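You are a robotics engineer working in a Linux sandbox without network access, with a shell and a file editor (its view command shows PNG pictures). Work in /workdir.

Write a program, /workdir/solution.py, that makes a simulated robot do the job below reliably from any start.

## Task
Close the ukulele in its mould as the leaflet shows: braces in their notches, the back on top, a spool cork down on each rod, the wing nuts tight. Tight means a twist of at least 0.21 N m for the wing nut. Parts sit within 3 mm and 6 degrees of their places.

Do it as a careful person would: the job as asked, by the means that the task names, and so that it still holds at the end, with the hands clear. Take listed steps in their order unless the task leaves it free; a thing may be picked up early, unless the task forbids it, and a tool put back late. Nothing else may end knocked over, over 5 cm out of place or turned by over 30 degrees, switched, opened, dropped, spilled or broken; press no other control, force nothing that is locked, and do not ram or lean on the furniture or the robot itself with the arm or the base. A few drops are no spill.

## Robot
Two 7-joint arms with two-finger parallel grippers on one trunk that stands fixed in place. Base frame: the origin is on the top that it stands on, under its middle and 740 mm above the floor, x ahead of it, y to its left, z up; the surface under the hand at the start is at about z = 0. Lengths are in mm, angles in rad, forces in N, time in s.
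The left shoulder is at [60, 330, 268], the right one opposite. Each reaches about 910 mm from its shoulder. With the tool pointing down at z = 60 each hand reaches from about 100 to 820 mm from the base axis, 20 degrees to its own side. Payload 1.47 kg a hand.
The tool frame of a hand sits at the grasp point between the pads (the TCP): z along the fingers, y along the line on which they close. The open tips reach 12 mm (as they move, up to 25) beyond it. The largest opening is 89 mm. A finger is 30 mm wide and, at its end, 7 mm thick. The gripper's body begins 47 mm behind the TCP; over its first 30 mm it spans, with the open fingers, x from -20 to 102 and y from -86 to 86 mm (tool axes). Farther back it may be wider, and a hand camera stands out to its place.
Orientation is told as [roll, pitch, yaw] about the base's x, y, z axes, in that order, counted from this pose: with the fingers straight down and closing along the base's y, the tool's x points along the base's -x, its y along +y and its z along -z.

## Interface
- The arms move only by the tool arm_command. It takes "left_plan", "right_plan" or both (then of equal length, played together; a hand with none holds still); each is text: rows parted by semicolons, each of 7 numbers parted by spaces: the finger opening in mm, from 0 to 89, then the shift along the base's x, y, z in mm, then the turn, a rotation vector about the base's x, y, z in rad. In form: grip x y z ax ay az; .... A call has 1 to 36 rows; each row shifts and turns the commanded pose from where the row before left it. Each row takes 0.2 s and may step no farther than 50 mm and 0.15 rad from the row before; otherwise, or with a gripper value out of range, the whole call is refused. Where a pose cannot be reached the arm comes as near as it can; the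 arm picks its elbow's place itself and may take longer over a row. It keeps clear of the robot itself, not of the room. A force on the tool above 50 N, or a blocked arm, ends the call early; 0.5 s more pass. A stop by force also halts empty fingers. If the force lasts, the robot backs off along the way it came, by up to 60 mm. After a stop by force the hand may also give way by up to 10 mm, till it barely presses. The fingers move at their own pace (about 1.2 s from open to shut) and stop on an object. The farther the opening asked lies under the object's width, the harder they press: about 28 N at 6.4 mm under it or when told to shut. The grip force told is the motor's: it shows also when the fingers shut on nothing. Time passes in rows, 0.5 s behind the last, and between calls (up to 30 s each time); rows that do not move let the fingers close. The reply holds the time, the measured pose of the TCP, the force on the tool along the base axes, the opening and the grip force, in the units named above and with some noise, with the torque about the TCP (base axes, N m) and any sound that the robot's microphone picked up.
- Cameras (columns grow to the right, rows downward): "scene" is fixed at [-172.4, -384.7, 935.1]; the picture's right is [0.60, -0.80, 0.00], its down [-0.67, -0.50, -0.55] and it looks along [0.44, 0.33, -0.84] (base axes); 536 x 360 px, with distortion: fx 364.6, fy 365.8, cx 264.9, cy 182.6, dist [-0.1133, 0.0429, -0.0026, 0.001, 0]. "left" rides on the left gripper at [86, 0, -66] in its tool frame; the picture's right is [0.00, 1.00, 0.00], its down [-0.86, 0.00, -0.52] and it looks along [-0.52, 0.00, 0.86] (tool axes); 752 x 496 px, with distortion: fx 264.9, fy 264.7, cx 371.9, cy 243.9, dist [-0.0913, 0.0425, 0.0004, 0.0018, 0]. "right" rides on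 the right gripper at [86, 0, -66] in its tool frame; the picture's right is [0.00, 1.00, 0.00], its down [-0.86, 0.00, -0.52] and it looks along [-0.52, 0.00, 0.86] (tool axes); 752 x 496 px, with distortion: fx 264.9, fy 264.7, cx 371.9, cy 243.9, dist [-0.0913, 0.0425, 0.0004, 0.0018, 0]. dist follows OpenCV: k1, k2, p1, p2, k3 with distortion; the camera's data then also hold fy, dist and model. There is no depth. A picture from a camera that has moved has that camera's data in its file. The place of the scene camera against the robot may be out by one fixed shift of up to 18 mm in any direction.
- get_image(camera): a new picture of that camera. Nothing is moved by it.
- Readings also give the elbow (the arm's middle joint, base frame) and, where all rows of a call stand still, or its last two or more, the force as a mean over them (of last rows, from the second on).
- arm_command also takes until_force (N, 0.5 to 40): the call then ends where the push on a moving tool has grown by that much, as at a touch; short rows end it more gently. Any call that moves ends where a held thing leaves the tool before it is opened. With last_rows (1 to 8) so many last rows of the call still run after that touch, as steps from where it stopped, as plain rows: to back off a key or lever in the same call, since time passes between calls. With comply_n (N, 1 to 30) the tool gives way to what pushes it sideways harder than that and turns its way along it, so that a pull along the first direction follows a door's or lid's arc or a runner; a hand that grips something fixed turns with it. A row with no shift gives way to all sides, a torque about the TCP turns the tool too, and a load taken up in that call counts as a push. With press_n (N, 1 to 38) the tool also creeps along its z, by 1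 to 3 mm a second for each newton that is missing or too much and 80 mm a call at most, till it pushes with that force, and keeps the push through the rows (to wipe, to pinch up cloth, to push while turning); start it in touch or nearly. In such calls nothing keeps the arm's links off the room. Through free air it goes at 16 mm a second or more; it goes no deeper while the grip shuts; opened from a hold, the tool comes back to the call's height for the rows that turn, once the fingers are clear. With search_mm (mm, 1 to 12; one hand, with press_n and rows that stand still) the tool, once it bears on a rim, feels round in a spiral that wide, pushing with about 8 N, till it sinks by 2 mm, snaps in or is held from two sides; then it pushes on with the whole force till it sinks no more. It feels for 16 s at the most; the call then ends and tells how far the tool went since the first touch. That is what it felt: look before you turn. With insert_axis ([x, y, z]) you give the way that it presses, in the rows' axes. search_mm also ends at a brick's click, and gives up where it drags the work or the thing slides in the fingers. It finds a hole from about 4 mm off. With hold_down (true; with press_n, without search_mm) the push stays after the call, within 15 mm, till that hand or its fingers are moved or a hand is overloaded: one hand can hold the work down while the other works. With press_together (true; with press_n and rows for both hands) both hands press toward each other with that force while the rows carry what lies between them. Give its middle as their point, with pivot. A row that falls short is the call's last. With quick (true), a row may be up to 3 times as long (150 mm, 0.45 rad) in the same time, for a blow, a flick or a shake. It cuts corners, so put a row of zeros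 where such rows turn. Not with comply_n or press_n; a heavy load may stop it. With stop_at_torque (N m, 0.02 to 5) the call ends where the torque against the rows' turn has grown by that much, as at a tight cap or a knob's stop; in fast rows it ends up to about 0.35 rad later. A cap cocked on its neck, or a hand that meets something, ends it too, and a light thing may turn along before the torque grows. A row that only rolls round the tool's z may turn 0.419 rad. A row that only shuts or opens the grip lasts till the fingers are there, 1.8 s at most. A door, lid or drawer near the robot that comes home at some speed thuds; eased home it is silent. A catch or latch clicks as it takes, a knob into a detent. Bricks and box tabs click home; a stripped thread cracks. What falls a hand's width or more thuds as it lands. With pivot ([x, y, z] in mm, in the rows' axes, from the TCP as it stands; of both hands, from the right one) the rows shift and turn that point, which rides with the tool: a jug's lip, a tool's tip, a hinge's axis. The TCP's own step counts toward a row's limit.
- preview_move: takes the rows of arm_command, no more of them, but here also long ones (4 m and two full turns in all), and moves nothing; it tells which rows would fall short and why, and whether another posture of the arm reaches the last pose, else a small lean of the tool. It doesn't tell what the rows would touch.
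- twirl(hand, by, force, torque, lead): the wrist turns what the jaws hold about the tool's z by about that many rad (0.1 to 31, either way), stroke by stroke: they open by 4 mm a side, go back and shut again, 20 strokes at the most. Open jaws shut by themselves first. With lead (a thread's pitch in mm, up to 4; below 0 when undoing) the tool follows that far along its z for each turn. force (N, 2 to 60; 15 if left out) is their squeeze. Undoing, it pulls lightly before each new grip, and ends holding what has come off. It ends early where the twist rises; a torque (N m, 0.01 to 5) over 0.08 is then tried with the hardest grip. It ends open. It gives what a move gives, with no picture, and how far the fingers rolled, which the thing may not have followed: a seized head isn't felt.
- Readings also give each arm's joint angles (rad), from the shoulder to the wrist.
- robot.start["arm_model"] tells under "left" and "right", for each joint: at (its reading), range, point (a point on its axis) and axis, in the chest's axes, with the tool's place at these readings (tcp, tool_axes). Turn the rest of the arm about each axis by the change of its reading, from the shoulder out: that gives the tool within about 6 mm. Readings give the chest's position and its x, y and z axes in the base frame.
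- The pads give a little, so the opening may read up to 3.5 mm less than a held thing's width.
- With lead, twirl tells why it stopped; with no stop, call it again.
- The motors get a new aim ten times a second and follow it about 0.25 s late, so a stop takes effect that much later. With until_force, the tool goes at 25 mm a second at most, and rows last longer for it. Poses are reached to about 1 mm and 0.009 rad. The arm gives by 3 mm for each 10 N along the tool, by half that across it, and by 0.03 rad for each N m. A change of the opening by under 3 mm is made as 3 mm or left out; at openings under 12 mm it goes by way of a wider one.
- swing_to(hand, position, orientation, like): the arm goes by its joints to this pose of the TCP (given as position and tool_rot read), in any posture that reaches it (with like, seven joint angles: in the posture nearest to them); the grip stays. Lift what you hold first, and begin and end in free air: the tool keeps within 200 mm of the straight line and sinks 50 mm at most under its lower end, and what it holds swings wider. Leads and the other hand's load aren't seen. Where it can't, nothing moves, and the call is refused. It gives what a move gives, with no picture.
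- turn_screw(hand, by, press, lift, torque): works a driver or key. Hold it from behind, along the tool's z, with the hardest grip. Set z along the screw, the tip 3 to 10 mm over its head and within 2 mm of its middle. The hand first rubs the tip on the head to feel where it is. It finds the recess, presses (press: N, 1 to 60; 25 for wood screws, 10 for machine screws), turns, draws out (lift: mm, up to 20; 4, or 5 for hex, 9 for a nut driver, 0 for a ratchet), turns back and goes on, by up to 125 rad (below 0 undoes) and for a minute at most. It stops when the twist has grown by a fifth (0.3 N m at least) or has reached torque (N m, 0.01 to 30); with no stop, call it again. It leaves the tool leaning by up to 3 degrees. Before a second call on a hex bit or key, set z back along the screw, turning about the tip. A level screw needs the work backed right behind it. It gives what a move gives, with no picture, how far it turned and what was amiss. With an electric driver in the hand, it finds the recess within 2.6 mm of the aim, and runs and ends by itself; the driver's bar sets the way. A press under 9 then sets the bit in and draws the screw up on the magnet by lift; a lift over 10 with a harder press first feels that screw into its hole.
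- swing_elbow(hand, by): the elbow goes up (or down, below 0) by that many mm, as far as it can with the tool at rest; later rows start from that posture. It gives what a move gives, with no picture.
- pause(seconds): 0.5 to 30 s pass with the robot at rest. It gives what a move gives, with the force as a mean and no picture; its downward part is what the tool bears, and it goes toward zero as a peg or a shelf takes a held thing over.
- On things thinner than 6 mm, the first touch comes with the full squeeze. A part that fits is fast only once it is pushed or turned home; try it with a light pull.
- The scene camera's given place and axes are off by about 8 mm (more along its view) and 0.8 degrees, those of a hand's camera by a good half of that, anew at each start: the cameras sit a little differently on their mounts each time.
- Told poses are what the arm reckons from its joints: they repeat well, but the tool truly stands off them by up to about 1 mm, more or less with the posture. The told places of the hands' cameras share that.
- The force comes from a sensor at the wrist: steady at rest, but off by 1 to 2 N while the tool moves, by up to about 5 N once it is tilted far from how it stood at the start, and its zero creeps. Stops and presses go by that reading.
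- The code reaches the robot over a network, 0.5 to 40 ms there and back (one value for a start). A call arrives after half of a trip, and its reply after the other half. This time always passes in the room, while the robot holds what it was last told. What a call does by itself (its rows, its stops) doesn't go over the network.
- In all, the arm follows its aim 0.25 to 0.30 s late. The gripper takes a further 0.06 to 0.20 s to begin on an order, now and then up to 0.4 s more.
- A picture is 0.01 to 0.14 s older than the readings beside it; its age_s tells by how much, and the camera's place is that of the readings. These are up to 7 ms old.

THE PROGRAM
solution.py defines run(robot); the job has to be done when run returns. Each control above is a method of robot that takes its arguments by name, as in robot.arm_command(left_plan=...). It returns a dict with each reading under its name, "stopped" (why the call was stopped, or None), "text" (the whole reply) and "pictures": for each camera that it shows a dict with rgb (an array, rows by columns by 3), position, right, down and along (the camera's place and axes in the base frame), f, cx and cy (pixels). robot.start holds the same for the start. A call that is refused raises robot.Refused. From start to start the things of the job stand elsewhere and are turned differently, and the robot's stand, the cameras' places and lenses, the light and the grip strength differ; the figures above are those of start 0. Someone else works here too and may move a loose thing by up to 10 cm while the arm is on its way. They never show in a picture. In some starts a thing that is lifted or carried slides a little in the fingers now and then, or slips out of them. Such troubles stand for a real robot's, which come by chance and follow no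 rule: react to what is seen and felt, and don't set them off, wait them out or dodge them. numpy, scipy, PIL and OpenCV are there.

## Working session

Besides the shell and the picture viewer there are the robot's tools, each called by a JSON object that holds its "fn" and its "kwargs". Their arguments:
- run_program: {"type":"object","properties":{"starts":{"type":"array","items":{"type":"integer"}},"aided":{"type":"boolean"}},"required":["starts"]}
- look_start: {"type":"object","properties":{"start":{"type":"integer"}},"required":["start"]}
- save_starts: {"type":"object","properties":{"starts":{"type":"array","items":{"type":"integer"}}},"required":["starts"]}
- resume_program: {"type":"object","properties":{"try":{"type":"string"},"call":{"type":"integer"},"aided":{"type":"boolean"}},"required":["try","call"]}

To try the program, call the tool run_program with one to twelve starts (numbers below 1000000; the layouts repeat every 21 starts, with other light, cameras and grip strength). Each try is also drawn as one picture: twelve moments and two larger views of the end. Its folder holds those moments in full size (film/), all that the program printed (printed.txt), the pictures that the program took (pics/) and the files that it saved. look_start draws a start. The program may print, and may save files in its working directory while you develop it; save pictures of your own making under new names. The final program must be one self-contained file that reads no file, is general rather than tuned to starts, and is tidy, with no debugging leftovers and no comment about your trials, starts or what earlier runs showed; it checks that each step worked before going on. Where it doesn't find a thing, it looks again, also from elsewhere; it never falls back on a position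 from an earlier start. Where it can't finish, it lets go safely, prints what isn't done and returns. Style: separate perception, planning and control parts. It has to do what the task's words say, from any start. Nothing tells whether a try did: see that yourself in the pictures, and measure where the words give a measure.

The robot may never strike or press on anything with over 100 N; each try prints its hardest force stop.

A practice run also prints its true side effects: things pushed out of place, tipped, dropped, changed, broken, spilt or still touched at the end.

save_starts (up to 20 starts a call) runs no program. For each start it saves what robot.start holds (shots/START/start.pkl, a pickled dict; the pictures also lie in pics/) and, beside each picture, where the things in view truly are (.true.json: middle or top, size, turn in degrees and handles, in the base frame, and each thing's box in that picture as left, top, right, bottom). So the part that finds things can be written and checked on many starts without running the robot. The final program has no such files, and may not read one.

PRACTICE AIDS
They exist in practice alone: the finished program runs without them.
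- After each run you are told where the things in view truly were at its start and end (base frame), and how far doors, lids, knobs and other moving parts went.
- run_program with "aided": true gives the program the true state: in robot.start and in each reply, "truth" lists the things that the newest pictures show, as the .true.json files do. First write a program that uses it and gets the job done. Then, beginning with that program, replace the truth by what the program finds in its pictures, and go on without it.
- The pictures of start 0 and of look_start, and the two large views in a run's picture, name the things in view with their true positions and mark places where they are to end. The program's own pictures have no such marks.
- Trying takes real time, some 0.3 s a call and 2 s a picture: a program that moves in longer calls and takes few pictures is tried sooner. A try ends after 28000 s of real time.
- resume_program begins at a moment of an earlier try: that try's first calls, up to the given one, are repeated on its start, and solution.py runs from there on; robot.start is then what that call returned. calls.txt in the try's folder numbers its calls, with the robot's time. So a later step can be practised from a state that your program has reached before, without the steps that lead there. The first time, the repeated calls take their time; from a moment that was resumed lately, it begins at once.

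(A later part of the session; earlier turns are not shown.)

```bash
cd /workdir && cat src/10_head.py src/20_robot.py src/30_things.py
```

```text
"""Close the ukulele in its mould: braces, back, clamp spools, wing nuts.

Lengths are in mm and angles in rad. A pose is a 4 x 4 matrix in the robot's base frame.
The file has five parts: geometry, models, perception, planning and control.
"""
import copy
import functools
import itertools
import math
from dataclasses import dataclass, field, replace

import cv2
import numpy as np
from scipy.interpolate import CubicSpline
from scipy.ndimage import gaussian_filter1d
from scipy.sparse.csgraph import dijkstra
from scipy.spatial.transform import Rotation

# ======================================================================================
# Geometry
# ======================================================================================

X, Y, Z = np.eye(3)
POINTING_DOWN = np.diag([-1.0, 1.0, -1.0, 1.0])


def dot(a, b):
    return (a * b).sum(-1)


def norm(v):
    return np.linalg.norm(v, axis=-1)


def unit(v):
    return v / np.maximum(norm(v), 1e-9)[..., None]


def wrap(angle, period=2 * math.pi):
    return (angle + period / 2) % period - period / 2


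def spin(axis, angle):
    """Rotation matrices about one unit axis, for an array of angles."""
    x, y, z = axis
    k = np.array([[0, -z, y], [z, 0, -x], [-y, x, 0.0]])
    angle = np.asarray(angle, float)[..., None, None]
    return np.eye(3) + np.sin(angle) * k + (1 - np.cos(angle)) * (k @ k)


def rotate(R, v):
    return (R @ np.asarray(v, float)[..., None])[..., 0]


def transposed(R):
    return np.swapaxes(R, -1, -2)


def angle_about(axis, a, b):
    """The turn about the axis that brings a toward b."""
    return np.arctan2(dot(np.cross(a, b), axis), dot(a, b) - dot(a, axis) * dot(b, axis))


def triad(a, b):
    """Axes with the first one along a and the second one toward b."""
    a, c = unit(a), unit(np.cross(a, b))
    return np.stack([a, np.cross(c, a), c], -1)


def pose(position=(0, 0, 0), R=np.eye(3)):
    T = np.eye(4)
    T[:3, :3], T[:3, 3] = R, position
    return T


def shift(x=0.0, y=0.0, z=0.0):
    return pose((x, y, z))


def turn(axis, angle):
    return pose(R=spin(axis, angle))


def twist(values):
    """The pose for a shift and a rotation vector."""
    return pose(values[:3], cv2.Rodrigues(np.array(values[3:], float))[0])


def inverse(T):
    return pose(-T[:3, :3].T @ T[:3, 3], T[:3, :3].T)


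def carry(T, points):
    return np.asarray(points, float) @ T[:3, :3].T + T[:3, 3]


def place(T):
    return T[:3, 3]


def heading(T):
    return math.atan2(T[1, 0], T[0, 0])


def difference(A, B):
    """The shift and the rotation vector, in base axes, that lead from pose A to pose B."""
    return place(B) - place(A), Rotation.from_matrix(B[:3, :3] @ A[:3, :3].T).as_rotvec()


def is_like(A, B, distance, angle):
    offset, rotation = difference(A, B)
    return norm(offset) < distance and norm(rotation) < angle


def tool_pose(position, yaw=0.0, pitch=0.0, roll=0.0):
    """The tool pointing down, then rolled, pitched (camera upward) and turned."""
    return pose(position) @ turn(Z, yaw) @ turn(Y, pitch) @ turn(X, roll) @ POINTING_DOWN


def circle(radius, z=0.0, count=24):
    a = np.arange(count) * 2 * math.pi / count
    return np.stack([radius * np.cos(a), radius * np.sin(a), np.full(count, float(z))], -1)


def corners(xs, ys, zs):
    return np.array(list(itertools.product(xs, ys, zs)), float)


# ======================================================================================
# Models: the robot
# ======================================================================================

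# Balls that cover the right arm with all joints at zero: link, place from the shoulder, radius.
ARM_BALLS = np.array([
    (0, 0, 0, -250, 62), (0, 0, 0, -205, 56), (0, 0, 0, -160, 52), (0, 0, 0, -110, 52),
    (1, 0, 0, -55, 52), (1, 0, 0, 0, 55), (1, 0, 45, 0, 52),
    (2, 0, 85, 0, 50), (2, 0, 85, 55, 45), (2, 0, 60, 105, 45), (2, 0, 10, 145, 48),
    (3, 0, 0, 200, 48), (3, 20, 0, 250, 48), (3, 52, 0, 293, 50), (3, 52, -40, 293, 48),
    (4, 52, -75, 293, 45), (4, 15, -75, 340, 42), (4, -20, -45, 385, 42), (4, -25, 0, 425, 45),
    (5, -25, 0, 480, 42), (5, -25, -20, 530, 42), (5, -25, -55, 580, 36), (5, -25, -60, 635, 40),
    (6, -25, 0, 635, 42), (6, -65, 0, 635, 42), (6, -101, 0, 635, 44), (6, -101, 0, 690, 40)], float)
FIXED_BALLS = 6
CAMERA_POST = np.array([(0, 0, z, 48) for z in range(20, 120, 30)]
                       + [(0, 0, z, 36) for z in range(140, 900, 35)], float)
CAMERA_BOOM = np.array([(x, 0, z, 110) for x in (-130, -270) for z in range(400, 900, 140)], float)  # room kept for it
CAMERA_IN_TOOL = shift(86.4, 0, -66.2) @ turn(Y, -0.543) @ turn(Z, math.pi / 2)
FULLY_OPEN = 88.0
BLADE = 6.0  # the balls up to this radius are those of the fingers' blades


def finger_reach(opening):
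    """How far the finger tips stand beyond the TCP: they swing on parallel links."""
    return 12 + math.sqrt(55 ** 2 - (35.465 - (88.9 - opening) / 2) ** 2) - 42.04


def finger_box(opening, side):
    """The corners of one finger's blade in the tool frame."""
    tip, inner = finger_reach(opening), opening / 2
    return np.vstack([corners((-15, 15), (inner, inner + 7), (tip,)),
                      corners((-15, 15), (inner, inner + 12), (tip - 42,))]) * (1, side, 1)


@functools.lru_cache(200)
def tool_balls(opening):
    """Balls (x, y, z, radius) that cover the gripper and its camera, in the tool frame."""
    tip, inner = finger_reach(opening), opening / 2
    half = [(x, inner + y, tip, 0) for x in (-15, -5, 5, 15) for y in (0, 7)]
    half += [(x, inner + r, tip - back, r) for x in (-11, 0, 11) for back, r in ((11, 4.5), (23, 5.5), (35, 6))]
    half += [(0, inner + 10, tip - 50, 17), (0, inner + 24, tip - 60, 12), (0, inner + 37, tip - 70, 12)]
    half += [(x, y, -57, 14) for x in (-15, 15) for y in (13, 38)]
    half += [(0, 24, -80, 33), (0, 18, -110, 38), (0, 8, -140, 41), (-44, 6, -92, 17), (-44, 6, -112, 17),
             (87, 8, -73, 20), (96, 8, -82, 20)]
    half = np.array(half, float)
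    return np.vstack([half, half * (1, -1, 1, 1), [(0, 0, -175, 39), (58, 0, -108, 16)]])


OPEN_TOOL = tool_balls(FULLY_OPEN)


def carry_balls(T, balls):
    return np.c_[carry(T, balls[:, :3]), balls[:, 3]]


class Arm:
    """Forward and inverse kinematics of one arm, and the balls that cover it."""

    def __init__(self, model, chest, mirrored):
        self.limits = np.array(model['range'])
        self.limits[5, 0] = 0.05  # the wrist is never flipped
        self.axes = unit(rotate(chest[:3, :3], model['axis']))
        self.points = carry(chest, model['point'])
        links = self.links(-np.array(model['at']))
        self.tool = links[7] @ chest @ pose(model['tcp'], np.array(model['tool_axes']).T)
        self.axes = rotate(links[1:, :3, :3], self.axes)
        self.points = rotate(links[1:, :3, :3], self.points) + links[1:, :3, 3]
        self.roll_sign = np.sign(self.axes[6] @ self.tool[:3, 2])
        self.ball_links = ARM_BALLS[:, 0].astype(int)
        self.ball_places = ARM_BALLS[:, 1:4] * (1, -1 if mirrored else 1, 1) + self.points[0]

    def links(self, q):
        """How the foot and the seven links are displaced at the joint angles q."""
        q = np.asarray(q, float)
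        T = np.tile(np.eye(4), q.shape[:-1] + (8, 1, 1))
        for j in range(7):
            R = spin(self.axes[j], q[..., j])
            T[..., j + 1, :3, :3], T[..., j + 1, :3, 3] = R, self.points[j] - rotate(R, self.points[j])
            T[..., j + 1, :, :] = T[..., j, :, :] @ T[..., j + 1, :, :]
        return T

    def forward(self, q):
        return self.links(q)[..., 7, :, :] @ self.tool

    def balls(self, q):
        """The middles of the arm's balls and the tool's pose at the joint angles q."""
        links = self.links(q)
        T = links[..., self.ball_links, :, :]
        return rotate(T[..., :3, :3], self.ball_places) + T[..., :3, 3], links[..., 7, :, :] @ self.tool

    def all_balls(self, q, on_tool):
        middles, T = self.balls(q)
        return np.vstack([np.c_[middles, ARM_BALLS[:, 4]], carry_balls(T, on_tool)])

    def postures(self, T, step=0.04, margin=0.13):
        """All joint angles that reach the pose T, in closed form for each angle of the last joint."""
        ax, pt = self.axes, self.points
        q7 = np.arange(self.limits[6, 0] + margin, self.limits[6, 1] - margin, step)
        last = T @ inverse(self.tool)
        R7 = last[:3, :3]
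        R6 = R7 @ spin(ax[6], -q7)
        reach = carry(last, pt[6]) + R6 @ (pt[4] - pt[6]) - pt[0]
        upper, fore = pt[0] - pt[3], pt[4] - pt[3]
        bend = (upper @ upper + fore @ fore - dot(reach, reach)) / (2 * norm(upper) * norm(fore))
        found = []
        with np.errstate(invalid='ignore', divide='ignore'):
            q4 = (angle_about(ax[3], fore, upper) - np.arccos(bend) + 1.0) % (2 * math.pi) - 1.0
            R4 = spin(ax[3], q4)
            reach0, forearm0, wrist, a = R4 @ fore - upper, R4 @ ax[4], R6 @ ax[5], unit(reach)
            along, slant = dot(unit(reach0), forearm0), dot(a, wrist)
            b = unit(wrist - slant[:, None] * a)
            across = -along * slant / np.sqrt(1 - slant ** 2)
            rest = np.sqrt(1 - along ** 2 - across ** 2)
            for side in (1, -1):
                forearm = along[:, None] * a + across[:, None] * b + side * rest[:, None] * np.cross(a, b)
                R3 = triad(reach, forearm) @ transposed(triad(reach0, forearm0))
                q5 = angle_about(ax[4], ax[5], rotate(transposed(R3 @ R4), wrist))
                q6 = angle_about(ax[5], ax[6], rotate(transposed(R3 @ R4 @ spin(ax[4], q5)), R7 @ ax[6]))
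                for lean in (1, -1):
                    q2 = lean * np.arccos(np.clip(dot(R3 @ ax[2], ax[2]), -1, 1))
                    q1 = angle_about(ax[0], spin(ax[1], q2) @ ax[2], R3 @ ax[2])
                    q3 = angle_about(ax[2], ax[1], rotate(transposed(spin(ax[0], q1) @ spin(ax[1], q2)), R3 @ ax[1]))
                    found.append(np.stack([q1, q2, q3, q4, q5, q6, q7], -1))
            q = np.concatenate(found)
            return q[((q > self.limits[:, 0] + margin) & (q < self.limits[:, 1] - margin)).all(1)]


# ======================================================================================
# Models: the mould and the parts
# ======================================================================================

# Weights on the logarithms of red, green and blue.
WARM = np.array([1.0, 0.0, -1.0])
YELLOW = np.array([-0.7, 2.8, -2.1])
OLIVE = np.array([-1.6, 4.0, -2.4])
RED = np.array([2.0, -2.0, 0.0])
BRIGHT = np.array([0.0, 1.0, 0.0])


@dataclass
class Shape:
    """What a thing shows: convex solids, and closed flat lines (clockwise from above), each with
    the tint in which its inside stands out. Covers are solids that only hide the others."""
    solids: list
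    tint: np.ndarray
    lines: list = field(default_factory=list)
    covers: list = field(default_factory=list)


def fingers(opening):
    """The ends of the fingers in the tool frame, with the rest of them as covers."""
    end = np.vstack([corners((-15.7, 15.7), (0.7, 6.9), (-1.9, -18)), corners((-13.8, 13.8), (0.15,), (-1, -22))])
    rest = corners((-20, 20), (-4, 14), (-19, -40))
    end, rest = ([(solid + (0, opening / 2, finger_reach(opening))) * (1, side, 1) for side in (1, -1)]
                 for solid in (end, rest))
    return Shape(end, -BRIGHT, covers=rest)


def body_line(outward, z):
    """The ukulele's outline, so far outside its lining; y points to the neck."""
    degrees = [0, 12, 22, 30, 38, 46, 54, 62, 70, 78, 88, 100, 112, 122, 132, 142, 154, 166, 180]
    radii = [116.8, 117.1, 115.6, 109.3, 95.7, 75.6, 59.7, 52.4, 49.2, 48.4, 50.1, 56.7, 72.0, 88.7, 102.7,
             112.7, 117.1, 117.1, 116.8]
    a = np.arange(-180, 180, 3.0)
    radius = CubicSpline(degrees, radii, bc_type='clamped')(abs(a))
    line = np.stack([radius * np.sin(np.radians(a)), radius * np.cos(np.radians(a)), np.full(len(a), z)], -1)
    return line + outward * np.cross(Z, unit(np.roll(line, -1, 0) - np.roll(line, 1, 0)))


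def cylinder(radius, low, high):
    return np.vstack([circle(radius, low), circle(radius, high)])


def wing(side):
    profile = [(6.5, 1.8), (10.7, 3.3), (16.3, 10), (16.3, 15), (12.8, 16.8), (8.8, 15), (5.5, 8.5)]
    return np.array([(side * x, y, z) for x, z in profile for y in (-1.3, 1.3)])


BOARD_TOP, BODY_FLOOR, RIM, ROD_TIP = 14.0, 16.0, 69.5, 97.0
BOARD = corners((-112, 112), (-155, 155), (0, BOARD_TOP))
RODS = np.array([(72.3, 78.3), (-72.3, 78.3), (90.7, -55.3), (-90.7, -55.3), (0, -131.2)])
MOULD_FITTINGS = ([(circle(8) + (*rod, 0), RIM) for rod in RODS] + [(circle(4) + (*rod, 0), ROD_TIP) for rod in RODS]
                  + [(np.array([(-18, a, 0), (-18, b, 0), (18, b, 0), (18, a, 0)]), RIM) for a, b in ((100, 116), (-116, -106))])
MOULD = Shape([BOARD], WARM,
              [(body_line(0, RIM), BRIGHT), (circle(22, 16)[::-1] + (0, 41, 0), -BRIGHT)],
              [np.vstack([body_line(3, BOARD_TOP), body_line(3, RIM)])])
LEAFLET_GROUND, LEAFLET_SLOPE = corners((112, 300), (-265, 265), (0,)), 1.9


@dataclass(eq=False)
class Kind:
    """A kind of part. Its colour is given against the mat's, as ranges of warmth, green and light.
    Its rests are the poses in which it can lie on a flat top, the upright one first, each with
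    how much better it has to fit a picture than the others to be believed."""
    name: str
    shape: Shape
    colour: tuple
    rests: list
    doubts: tuple = (0,)
    count: int = 1

    @property
    def points(self):
        return np.vstack(self.shape.solids + self.shape.covers + [line for line, _ in self.shape.lines])

    @property
    def length(self):
        return np.ptp(self.points[:, 0])


def brace(name, length):
    face = np.array([(-1, -1), (-1, 1), (1, 1), (1, -1)]) * (length / 2, 1)
    faces = [carry(turn(X, k * math.pi / 2), np.c_[face * (1, wide), np.full(4, high)])
             for k, (wide, high) in enumerate([(3.5, 6.5), (6.5, 3.5)] * 2)]
    shape = Shape([corners((-length / 2, length / 2), (-3.5, 3.5), (-6.5, 6.5))], OLIVE, [(f, BRIGHT) for f in faces])
    return Kind(name, shape, ((0.4, 0.9), (0.0, 0.13), (0.36, 2)),
                [shift(z=6.5), shift(z=3.5) @ turn(X, math.pi / 2)], (0, 0.03))


def nut_on_its_side(tilt, roll=0.0):
    T = turn(X, math.radians(tilt)) @ turn(Z, math.radians(roll)) @ shift(z=-8.5)
    return shift(z=-carry(T, cylinder(6.5, 0, 8.3))[:, 2].min()) @ T


HANDLE = corners((-11, 11), (-33.5, 16.5), (2.5, 27))
BRACES = [brace('long brace', 149), brace('middle brace', 113), brace('short brace', 87)]
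BACK = Kind('back', Shape([], WARM, [(body_line(4, 2.5), RED)], [HANDLE]),
            ((0.6, 1.5), (-0.3, -0.06), (-1, 0.5)), [shift()])
SPOOL = Kind('spool', Shape([cylinder(19, -9, 9)], WARM, [(circle(3.6, 9)[::-1], -BRIGHT), (circle(3.6, -9), -BRIGHT)]),
             ((0.78, 1.4), (-0.05, 0.11), (-0.7, 0.7)),
             [shift(z=9), shift(z=18.5) @ turn(X, math.pi / 2)], (0, 0.1), 5)
NUT = Kind('wing nut', Shape([cylinder(6.5, 0, 8.3), wing(1), wing(-1)], (WARM + YELLOW) / 2),
           ((0.55, 2), (0.11, 0.6), (-1, 2)),
           [shift()] + [nut_on_its_side(*angles) for angles in ((90, 0), (121, 0), (90, 19), (90, -19))],
           (0.03, 0, 0.02, 0.02, 0.02), 5)
UPRIGHT, LYING, TIPPED = range(3)  # a tipped nut rests on both wing tips; in its last two rests it has rolled onto one
BRACE_REST = Kind('brace rest', Shape([corners((-207.5, 207.5), (-13, 13), (0, 4))], WARM, [],
                                      [corners((-190, 190), (-10.5, 10.5), (4, 8))]),
                  ((0.7, 1.4), (-0.06, 0.1), (-0.3, 0.7)), [shift()])


@dataclass(eq=False)
class Part:
    """A part that was seen: where, in which of its rests, how surely (0 to 1), and whether from close by."""
    kind: Kind
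    pose: np.ndarray
    rest: int = 0
    belief: float = 0.0
    examined: bool = False

    @property
    def points(self):
        return carry(self.pose, self.kind.points)

    @property
    def spot(self):
        """The frame on the top under it, with x along the part's own x."""
        return self.pose @ inverse(self.kind.rests[self.rest])


@dataclass(eq=False)
class Seat:
    """Where a part belongs, in the mould's frame; the turns that it may have there; and how far
    above that place it begins to enter."""
    kind: Kind
    pose: np.ndarray
    yaws: np.ndarray
    entry: float
    part: Part = None
    done: bool = False


def seats_by_step():
    any_yaw = np.radians(range(0, 360, 30))
    return [[Seat(kind, shift(0, y, 63.5), np.radians((0, 180)), 13) for kind, y in zip(BRACES, (-59.7, 74.6, 21.6))],
            [Seat(BACK, shift(z=70.3), np.zeros(1), 27)],
            [Seat(SPOOL, shift(*rod, 82), any_yaw, 24) for rod in RODS],
            [Seat(NUT, shift(*rod, ROD_TIP), any_yaw, 0) for rod in RODS]]
```

```bash
cd /workdir && cat src/55_bench.py src/60_space.py src/62_views.py src/64_grasps.py
```

```text
# ======================================================================================
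# Perception: the bench
# ======================================================================================

LEVELS = np.array([5, 9, 15, 20, 28, 38, 50, 62, 73, 84, 92, 98, 106, 114, 123, 132, 143, 155, 167, 180, 205, 235, 275,
                   2000], np.float32)
TALLEST, WALL = LEVELS[-2:]


class Bench:
    """A map of how high things may stand. Each line of sight that ends on the mat proves its way free."""

    def __init__(self, shoulders, robot_balls):
        self.grid = Grid((-250, -900), (900, 1100), 2.5)
        self.carved = np.full(self.grid.shape, TALLEST)
        self.mat_views = np.zeros(self.grid.shape, np.uint8)
        self.robot_room = np.concatenate([circle(ball[3] + 30, count=8) + ball[:3] for ball in robot_balls]
                                         + [corners((0, 520), (-450, 450), (0,))])
        for middle, radius, height in ([(s, 230, 155) for s in shoulders] + [(s, 85, 0) for s in shoulders]
                                       + [(CAMERA_POST[0], 65, 0)]):
            self.lower(circle(radius) + middle[:3], height)

    def cells(self, points):
        return (np.asarray(points)[:, 1::-1] - self.grid.low[::-1]) / self.grid.step

    def mask(self, polygon, margin=0.0):
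        mask = np.zeros(self.grid.shape, np.uint8)
        cv2.fillPoly(mask, [np.rint(self.cells(polygon) * 16).astype(np.int32)], 1, shift=4)
        size = 2 * round(margin / self.grid.step) + 1
        return cv2.dilate(mask, cv2.getStructuringElement(cv2.MORPH_ELLIPSE, (size, size))) > 0

    def lower(self, polygon, height):
        mask = self.mask(polygon)
        self.carved[mask] = np.minimum(self.carved[mask], height)

    def carve(self, picture):
        ground = picture.sample(picture.mat, picture.project(self.grid.at(0)), cv2.BORDER_CONSTANT)
        self.mat_views = cv2.add(self.mat_views, self.clear_sight(place(picture.pose), ground))

    def clear_sight(self, eye, ground):
        """Lowers the map to the lines of sight from an eye to the cells where it sees the ground."""
        ground = cv2.erode(ground * (norm(self.grid.xy - eye[:2]) < 1.8 * eye[2]), np.ones((2, 2), np.uint8))
        foot = self.cells(eye[None])[0]
        for z in np.r_[0, LEVELS[LEVELS < min(eye[2] - 40, TALLEST)]]:
            scale = 1 - z / eye[2]
            free = cv2.warpAffine(ground * 255, np.c_[scale * np.eye(2), (1 - scale) * foot], ground.shape[::-1])
            self.carved[(free > 200) & (self.carved > z)] = z
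        return ground

    def mat_outline(self):
        seen = cv2.morphologyEx((self.mat_views > 0).astype(np.uint8), cv2.MORPH_OPEN, np.ones((3, 3), np.uint8))
        _, labels, stats, _ = cv2.connectedComponentsWithStats(seen)
        areas = stats[1:, cv2.CC_STAT_AREA]
        large = np.r_[False, areas > 0.1 * areas.max(initial=0)][labels]
        return convex_outline(np.vstack([self.grid.at(0)[large], circle(10)]))

    def take_out(self, part, pictures):
        """Clears a part's own lump from the map; from now on its model stands for it."""
        for polygon, _ in footprints(part):
            mask = self.mask(polygon, 5)
            self.carved[mask] = 0
            for picture in pictures if part.kind is BACK else ():
                flat = mask & (picture.likeness(BACK.colour, self.grid.at(0))[0] > 0.5)
                self.clear_sight(place(picture.pose), flat.astype(np.uint8))

    def lean_leaflet_back(self, heights, mould):
        """The leaflet behind the mould leans away from its foot, farther than sight lines to the mat can prove."""
        behind = self.mask(convex_outline(carry(mould, LEAFLET_GROUND)))
        rise = LEAFLET_SLOPE * self.grid.xy[..., 0]
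        foot = np.where(behind, cv2.dilate(heights, np.ones((1, 7), np.uint8)) - rise, np.inf)
        heights[behind] = np.minimum(heights, np.minimum.accumulate(foot, 0) + rise)[behind]

    def heights(self, mould, parts):
        """The map with the walls, the mould and the given parts in it.

        The bench stands against walls ahead and on the right; it is open behind and adjoins another on the left."""
        mat = self.mat_outline()
        heights = self.carved.copy()
        if mould is not None:
            heights[self.mask(convex_outline(carry(mould, BOARD)), 5)] = 0
        heights = cv2.morphologyEx(heights, cv2.MORPH_OPEN, np.ones((3, 3), np.uint8))
        if mould is not None:
            self.lean_leaflet_back(heights, mould)
        heights[self.grid.xy[..., 0] < mat[:, 0].min() + 10] = 0
        room = convex_outline(np.vstack([mat, mat - 500 * X, mat + 420 * Y, self.robot_room]))
        heights[~self.mask(room)] = WALL
        stamps = [stamp for part in parts for stamp in footprints(part)]
        if mould is not None:
            heights[self.mask(convex_outline(carry(mould, BOARD * (0.99, 0.993, 1))))] = BOARD_TOP
            heights[self.mask(carry(mould, body_line(3, 0)))] = RIM
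            heights[self.mask(carry(mould, body_line(-11, 0)))] = BODY_FLOOR
            stamps += [(carry(mould, solid), top) for solid, top in MOULD_FITTINGS]
        for polygon, top in stamps:
            mask = self.mask(polygon)
            heights[mask] = np.maximum(heights[mask], top)
        return heights


def convex_outline(points):
    return points[cv2.convexHull(points[:, :2].astype(np.float32), returnPoints=False)[:, 0]]


def footprints(part):
    """Outlines from above, each with its height, that cover a part."""
    shape = part.kind.shape
    outlines = [convex_outline(carry(part.pose, solid)) for solid in shape.solids + shape.covers]
    outlines += [carry(part.pose, line) for line, _ in shape.lines if not shape.solids]
    tops = [carry(part.pose, points)[:, 2].max() for points in shape.solids + shape.covers + [l for l, _ in shape.lines]]
    return list(zip(outlines, tops))


# ======================================================================================
# Planning: free space and arm motions
# ======================================================================================

class Space:
    """Distances to the things on the bench, from a map of their heights."""

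    def __init__(self, grid, heights):
        self.grid = grid
        self.sideways = np.stack([
            np.maximum(cv2.distanceTransform((heights <= below).astype(np.uint8), cv2.DIST_L2, 5).clip(0, 500) - 0.5, 0)
            for below in np.r_[0, LEVELS[:-1]]], -1) * grid.step

    def clearance(self, points):
        above = np.maximum(points[..., 2:] - LEVELS, 0)
        return np.sqrt((self.sideways[self.grid.cell(points)] ** 2 + above ** 2).min(-1))


def ball_gaps(a, a_radii, b, b_radii):
    """The narrowest gap between two sets of balls."""
    squares = dot(a, a)[..., :, None] + dot(b, b)[..., None, :] - 2 * a @ transposed(b)
    return (np.sqrt(np.maximum(squares, 0)) - a_radii[:, None] - b_radii).min((-1, -2))


class Mover:
    """Plans collision-free motions for one arm while the other one stands still."""

    SWING_MARGIN = 22.0
    JOINT_WEIGHTS = np.array([1.0, 1.0, 1.0, 0.8, 0.6, 0.6, 0.3])

    def __init__(self, arm, joints, space, other_balls):
        self.arm, self.joints, self.space = arm, joints, space
        self.others = np.vstack([CAMERA_POST, CAMERA_BOOM, other_balls + (0, 0, 0, 8)])

    def tool_gap(self, T, balls):
        """The gap between balls that ride on the tool and the things on the bench."""
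        points = balls[:, :3] @ transposed(T[..., :3, :3]) + T[..., None, :3, 3]
        above_bench = np.where(balls[:, 3] > BLADE, points[..., 2], np.inf)
        return (np.minimum(self.space.clearance(points), above_bench) - balls[:, 3]).min(-1)

    def arm_gap(self, q, balls):
        """The gap between the arm's links and the bench, and between the robot's parts."""
        middles, T = self.arm.balls(q)
        radii, link = ARM_BALLS[:, 4], self.arm.ball_links
        tool = balls[:, :3] @ transposed(T[..., :3, :3]) + T[..., None, :3, 3]
        moving, low, high = link > 1, link <= 2, link >= 5
        everything = np.concatenate([middles[..., moving, :], tool], -2)
        front = np.concatenate([middles[..., high, :], tool], -2)
        return np.min([
            (np.minimum(self.space.clearance(middles[..., moving, :]), middles[..., moving, 2]) - radii[moving]).min(-1),
            ball_gaps(everything, np.r_[radii[moving], balls[:, 3]], self.others[:, :3], self.others[:, 3]),
            ball_gaps(front, np.r_[radii[high], balls[:, 3]], middles[..., low, :], radii[low]),
            ball_gaps(tool, balls[:, 3], middles[..., link == 3, :], radii[link == 3]),
            ball_gaps(tool, balls[:, 3], middles[..., link == 5, :], radii[link == 5]) + 15], 0)

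    def gap(self, q, balls):
        return np.minimum(self.arm_gap(q, balls), self.tool_gap(self.arm.forward(q), balls))

    def travel(self, q0, q1):
        return norm((q1 - q0) * self.JOINT_WEIGHTS)

    def awkwardness(self, q):
        """Low for postures with the elbow up, the wrist untwisted and the joints off their limits."""
        elbow = self.arm.balls(q)[0][..., 13, 2]
        room = np.minimum(q - self.arm.limits[:, 0], self.arm.limits[:, 1] - q)
        return (0.6 * abs(q[..., 2]) + 0.5 * abs(q[..., 4]) + (565 - elbow) / 250
                + 3 * np.maximum(0.4 - room, 0).sum(-1))

    def postures(self, poses, balls, roll=0.0, margin=10.0):
        """The postures at the first pose from which the arm can follow all poses, best first.

        At the last pose the wrist must also be free to roll on by the given angle."""
        q = cost = None
        for T in reversed(poses):
            options = self.arm.postures(T)
            if q is None and roll:
                options = options[abs(options[:, 6] + self.arm.roll_sign * roll) < self.arm.limits[6, 1] - 0.25]
            own = self.awkwardness(options) / len(poses)
            if q is not None and len(options):
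                jumps = abs(options[:, None] - q).max(-1)
                own = own + np.where(jumps < 0.6, cost + 0.5 * jumps, np.inf).min(1)
            best = np.argsort(own)[:60]
            best = best[np.isfinite(own[best])]
            if not len(best):
                return np.zeros((0, 7)), np.zeros(0)
            gap = self.arm_gap(options[best], balls)
            keep = gap > margin
            q, cost = options[best][keep], (own[best] + np.interp(gap, (10, 18, 32), (1, 0.4, 0)))[keep]
            if not len(q):
                break
        order = np.argsort(cost)
        return q[order], cost[order]

    def swing_is_free(self, q0, q1, balls, margin):
        share = np.linspace(0, 1, 3 + int(self.travel(q0, q1) / 0.04))[:, None]
        q = q0 + share * (q1 - q0)
        path = self.arm.forward(q)[:, :3, 3]
        off_line = norm(path - path[0] - share * (path[-1] - path[0])).max()
        sink = min(path[0, 2], path[-1, 2]) - path[:, 2].min()
        if off_line > 170 or sink > 35:
            return False
        return bool((self.gap(q[1:-1:4], balls) > margin).all() and (self.gap(q[1:-1], balls) > margin).all())

    def route(self, q0, q1, balls, rng, caution=0):
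        """Postures that lead from q0 to q1 by swings of the joints, or None (a lazy road map).

        With caution (1, 2, ...) it does not go the direct way, and passes higher."""
        margin = min(self.SWING_MARGIN, self.gap(np.array([q0, q1]), balls).min() - 2)
        if not caution and self.swing_is_free(q0, q1, balls, margin):
            return [q1]
        for spread in (0.15, 0.35, 0.7, 1.0):
            share = np.clip(rng.random((250, 1)) + spread * rng.normal(size=(250, 7)) / 2, 0, 1)
            q = q0 + share * (q1 - q0) + spread * rng.normal(size=(250, 7)) * (0.7, 1, 0.7, 1, 0.7, 1, 0.3)
            q = np.clip(q, self.arm.limits[:, 0] + 0.2, self.arm.limits[:, 1] - 0.2)
            x, _, z = self.arm.forward(q)[:, :3, 3].T
            q = np.vstack([q0, q1, q[(self.gap(q, balls) > self.SWING_MARGIN + 10) & (x > -150) & (z > 130 + 40 * caution)
                                     & (z < 650)]])
            lengths = self.travel(q, q[:, None]) ** 1.5 + 1.0
            lengths[0, 1] = lengths[1, 0] = np.inf
            proven = set()
            for _ in range(250):
                before = dijkstra(lengths, indices=1, return_predecessors=True)[1]
                if before[0] < 0:
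                    break
                path = [0]
                while path[-1] != 1:
                    path.append(before[path[-1]])
                for a, b in zip(path, path[1:]):
                    if (a, b) not in proven and not self.swing_is_free(q[a], q[b], balls, margin):
                        lengths[a, b] = lengths[b, a] = np.inf
                        break
                    proven.add((a, b))
                else:
                    return list(q[path[1:]])
        return None


# ======================================================================================
# Planning: where to look from, and where to wait
# ======================================================================================

def viewing(eye, target, yaw):
    """The tool pose that has the camera at the eye, with the clear part of its picture on the target."""
    sight = unit(np.asarray(target, float) - eye)
    T = pose(R=spin(unit(np.cross(sight, Z)), math.acos(-sight[2]))) @ tool_pose((0, 0, 0), yaw, 0.26)
    return shift(*(eye - carry(T, place(CAMERA_IN_TOOL)))) @ T


def views_of(target, eye, yaw):
    """Tool poses that show a target, each with a cost for how far it strays from the wanted eye and yaw."""
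    steps = [(0, 0, 0), (0, 0, 90)] + [step for radius in (70, 150, 260) for step in circle(radius, count=6)]
    return [(norm(np.array(step)) / 120 + abs(turned) / 1.5, viewing(np.add(eye, step), target, yaw + turned))
            for step in steps for turned in np.radians((0, 40, -40, 90, -90, 180))]


def survey_plan(mould, again):
    """Targets, eyes and yaws that cover the bench around the mould; they differ each time.

    The first time some views look in from outside, over the things that stand around; later at the mould's sides."""
    height, aside, yaw = (430, 0, 0.0) if not again else (350, 100 * (again % 2), 0.9 * again)
    views = []
    for row, y in enumerate(range(aside - 420, aside + 421, 210)):
        columns = [(-220, yaw + math.pi / 2 * (-1) ** row), (60, yaw)] + [(230, yaw)] * (y < -100)
        views += [((x, y, 0), (x - 40 * (x > 100), y, height), turned) for x, turned in columns[::(-1) ** row]]
    if again:
        views += [((x / 2, y / 2, 0), (x, y, 300), yaw) for x, y in ((130, 150), (-160, 150), (-160, -170), (130, -170))]
    else:
        views.insert(0, ((0, -600, 0), (0, -660, 400), 0))
        views.insert(7, ((290, -130, 0), (330, -130, 410), math.pi))
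        views += [((40, 560, 0), (40, 620, 400), 0), ((290, 170, 0), (330, 170, 410), math.pi)]
    return [(place(mould) + target, place(mould) + eye, turned) for target, eye, turned in views]


def waiting_postures(mover):
    """Postures with the hand drawn in, all round the arm's foot."""
    found = []
    for radius, azimuth in itertools.product((260, 380), np.radians(range(-150, 180, 30))):
        where = shift(*mover.arm.points[0]) @ turn(Z, azimuth) @ shift(radius, 0, 130)
        found += list(mover.postures([tool_pose(place(where), azimuth + math.pi)], OPEN_TOOL)[0][:1])
    return np.array(found).reshape(-1, 7)


# ======================================================================================
# Planning: grasps
# ======================================================================================

FALLS_UPRIGHT, FALLS_TIPPED = 28, 108  # tilts at which a nut is let go; laid level, it would roll about
NUT_ROLL = 4.4  # how far the wrist has to be able to turn over a nut


@dataclass(eq=False)
class Grasp:
    """The tool's pose in a part's frame, the part's width there, and the opening to come with.

    Its use tells what it is good for besides carrying: to 'seat' the part, to 'stand' it up, or to 'pass' it
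    to the other hand; one that is to 'drag' the part only lies on it. The tool sinks so much farther, till it touches."""
    tool: np.ndarray
    width: float
    opening: float
    cost: float
    use: str = 'carry'
    sink: float = 0.0


def pinch(x, y, low, yaw, pitch, width):
    """The tool pose whose finger tips, shut on that width, meet over (x, y) and end at the height low."""
    lean, toward_corner = tool_pose((0, 0, 0), yaw, pitch), np.clip(pitch * 30, -11, 11)
    tip = carry(lean, (-toward_corner, 0, finger_reach(width)))
    return shift(*((x, y, low + (15 - abs(toward_corner)) * abs(math.sin(pitch))) - tip)) @ lean


BY_THE_HUB = Grasp(pinch(0, 0, 2.5, 0, 0, 13), 13, 42, 0)  # opened so far, the fingers pass round a nut's wings


def standing_grasps(rest):
    """The ways to take a nut by its wing tips so that the tool can tip it upright.

    The tool leans toward the wings, whose edges then lie in the low corners of the pads; the camera may be
    on either side. At a rolled nut the tool rolls half as far. Fingers that have to get very low feel for the mat."""
    lying, quarter = NUT.rests[rest], math.pi / 2
    if rest > TIPPED:
        tool = shift(0, -12, 5.4) @ turn(Y, -math.asin(lying[2, 0]) / 2) @ pinch(0, 0, 0, quarter, 0, 32.6)
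        return [Grasp(inverse(lying) @ tool, 32.6, 47, 0, 'stand', sink=3.5)]
    edges, found = carry(lying, 12.3 * Z)[1], []
    for pitch, (rank, opening) in itertools.product(PITCHES[rest], enumerate((47, 42))):
        tool = pinch(0, edges + (AHEAD * abs(pitch) if pitch else -8), 1.3 * (rest == LYING), quarter * (-1 if pitch > 0 else 1), pitch, 32.6)
        found.append(Grasp(inverse(lying) @ tool, 32.6, opening, abs(pitch) + 0.3 * rank, 'stand', 3.5 * (rest == TIPPED)))
    return found


PITCHES = {LYING: (0, -0.25, -0.5, 0.45, 0.7, 0.95), TIPPED: (1.08, 0.95, -0.66)}
AHEAD = 3.6


@functools.cache
def grasps_of(kind, rest):
    """The ways to take a part that lies in one of its rests."""
    found, quarter = [], math.pi / 2
    upright, leaning, steep = (0,), (0.15, 0.3, -0.15, -0.3), (0.55, -0.5, 0.8)
    any_pitch = upright + leaning + steep

    def add(use, x, y, low, yaws, pitches, width, rooms, cost=0.0):
        for yaw, pitch, (rank, room) in itertools.product(yaws, pitches, enumerate(rooms)):
            tool = inverse(kind.rests[rest]) @ pinch(x, y, low, yaw, pitch, width)
            found.append(Grasp(tool, width, round(width + room), cost + 2.5 * abs(pitch) + 0.3 * rank, use))

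    if kind in BRACES:
        end = kind.length / 2
        for x, (low, cost) in itertools.product((0, 12, -12, end - 30, 30 - end, end - 12, 12 - end),
                                                ((1.5, 0), (4, 1)) if rest else ((3, 0), (6.5, 0.6))):
            if rest:
                add('pass' if abs(x) > 14 else 'carry', x, 0, low, (0, math.pi), any_pitch, 13, (17, 9), cost + 0.5)
            else:
                add('seat' if abs(x) < 15 else 'carry', x, 0, low, (0, math.pi), upright + leaning, 7, (17, 9), cost + abs(x) / 30)
                add('carry', x, 0, low, (0, math.pi), steep, 7, (17, 9), cost + abs(x) / 30)
    elif kind is BACK:
        add('seat', 0, -8.5, 8, (quarter, -quarter), any_pitch, 22, (22,))
    elif kind is SPOOL:
        add('seat', 0, 0, 4, (0,), upright + leaning + steep[:2], 37, (18, 10))
        add('carry', 0, 0, 4, (0,), steep[2:], 37, (18, 10))
    elif rest == UPRIGHT:
        add('seat', 0, 0, 10.3, (0, math.pi), upright, 2.6, (19,))
        add('carry', 0, 0, 10, (0, math.pi), leaning + steep, 2.6, (19,))
        add('carry', 0, 0, 7, (quarter, -quarter), any_pitch, 32.6, (14,), 0.5)
    else:
        found += standing_grasps(rest)
        add('carry', 0, 0, 1.3, (0, math.pi), any_pitch, 16.8, (14, 9), 0.3)
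        for yaw in np.radians(range(0, 360, 10)):
            points = carry(turn(Z, -yaw) @ kind.rests[rest], kind.points)
            a, b = points[points[:, 1].argmin()], points[points[:, 1].argmax()]
            width, skew = b[1] - a[1], abs(b[0] - a[0])
            for slack in (0, 1, -1) if skew < 0.65 * width else ():
                x, y, _ = carry(turn(Z, yaw), (a + b) / 2 + slack * (12.5 - skew / 2) * X)
                add('carry', x, y, 1.3, (yaw,), any_pitch if not slack else upright + leaning, width, (14, 9),
                    0.2 + 2 * skew / width + 0.3 * abs(slack))
    return found


@functools.cache
def drags_of(kind, rest):
    """The shifts in its spot's frame by which a brace can be dragged out of a narrow place, and the ways to lay
    the shut fingers on it."""
    if kind not in BRACES:
        return [], []
    top = carry(kind.rests[rest], kind.points)[:, 2].max()
    ways = [sign * length * (X + slant * Y) for sign in (1, -1) for length in (60, 130, 200) for slant in (0, 0.06, -0.06)]
    ways += [30 * Y, -30 * Y] * rest
    touches = [shift(x, 0, top) for x in (0, kind.length / 2 - 20, 20 - kind.length / 2)]
    grasps = []
    for touch, yaw, roll in itertools.product(touches, (0, math.pi), (0, 0.35, -0.35, 0.7, -0.7)):
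        edge = shift(0, math.copysign(6.5, roll) if roll else 3.5)
        tool = inverse(kind.rests[rest]) @ touch @ turn(Z, yaw) @ turn(X, roll) @ edge @ pinch(0, 0, 0, 0, 0, 0)
        grasps.append(Grasp(tool, 0, 0, 4 + abs(roll), 'drag', sink=4))
    return ways, grasps


@functools.cache
def receiving_grasps(kind, given):
    """The ways in which the other hand can take a brace by its sides, that is held by its edges."""
    given_x = place(given.tool)[0]
    x = given_x - math.copysign(46, given_x) if abs(given_x) < 46 else 0
    return [Grasp(turn(X, flip) @ shift(z=-6.5) @ pinch(x, 0, 3, yaw, 0, 7), 7, 30, 0)
            for flip in (0, math.pi) for yaw in (0, math.pi)]


def landing(kind, rest, grasp):
    """The pose over a spot in which a held part is let go, and the rest into which it falls from there."""
    if kind is not NUT or rest == UPRIGHT:
        return kind.rests[rest], rest
    if grasp.use == 'stand':
        return shift(0, -6.5) @ turn(X, math.radians(FALLS_UPRIGHT)) @ shift(0, 6.5), UPRIGHT
    return nut_on_its_side(FALLS_TIPPED), TIPPED


def part_balls(part):
    """Balls that cover a part."""
    points = part.kind.points
    if part.kind in BRACES:
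        points = np.linspace(-X, X, 15) * part.kind.length / 2
    elif len(points) > 30:
        points = points[::len(points) // 24]
    return np.c_[carry(part.pose, points), np.full(len(points), BLADE if part.kind in BRACES else 2)]


def laden_balls(kind, grasp, opening):
    return np.vstack([tool_balls(opening), part_balls(Part(kind, inverse(grasp.tool)))])
```

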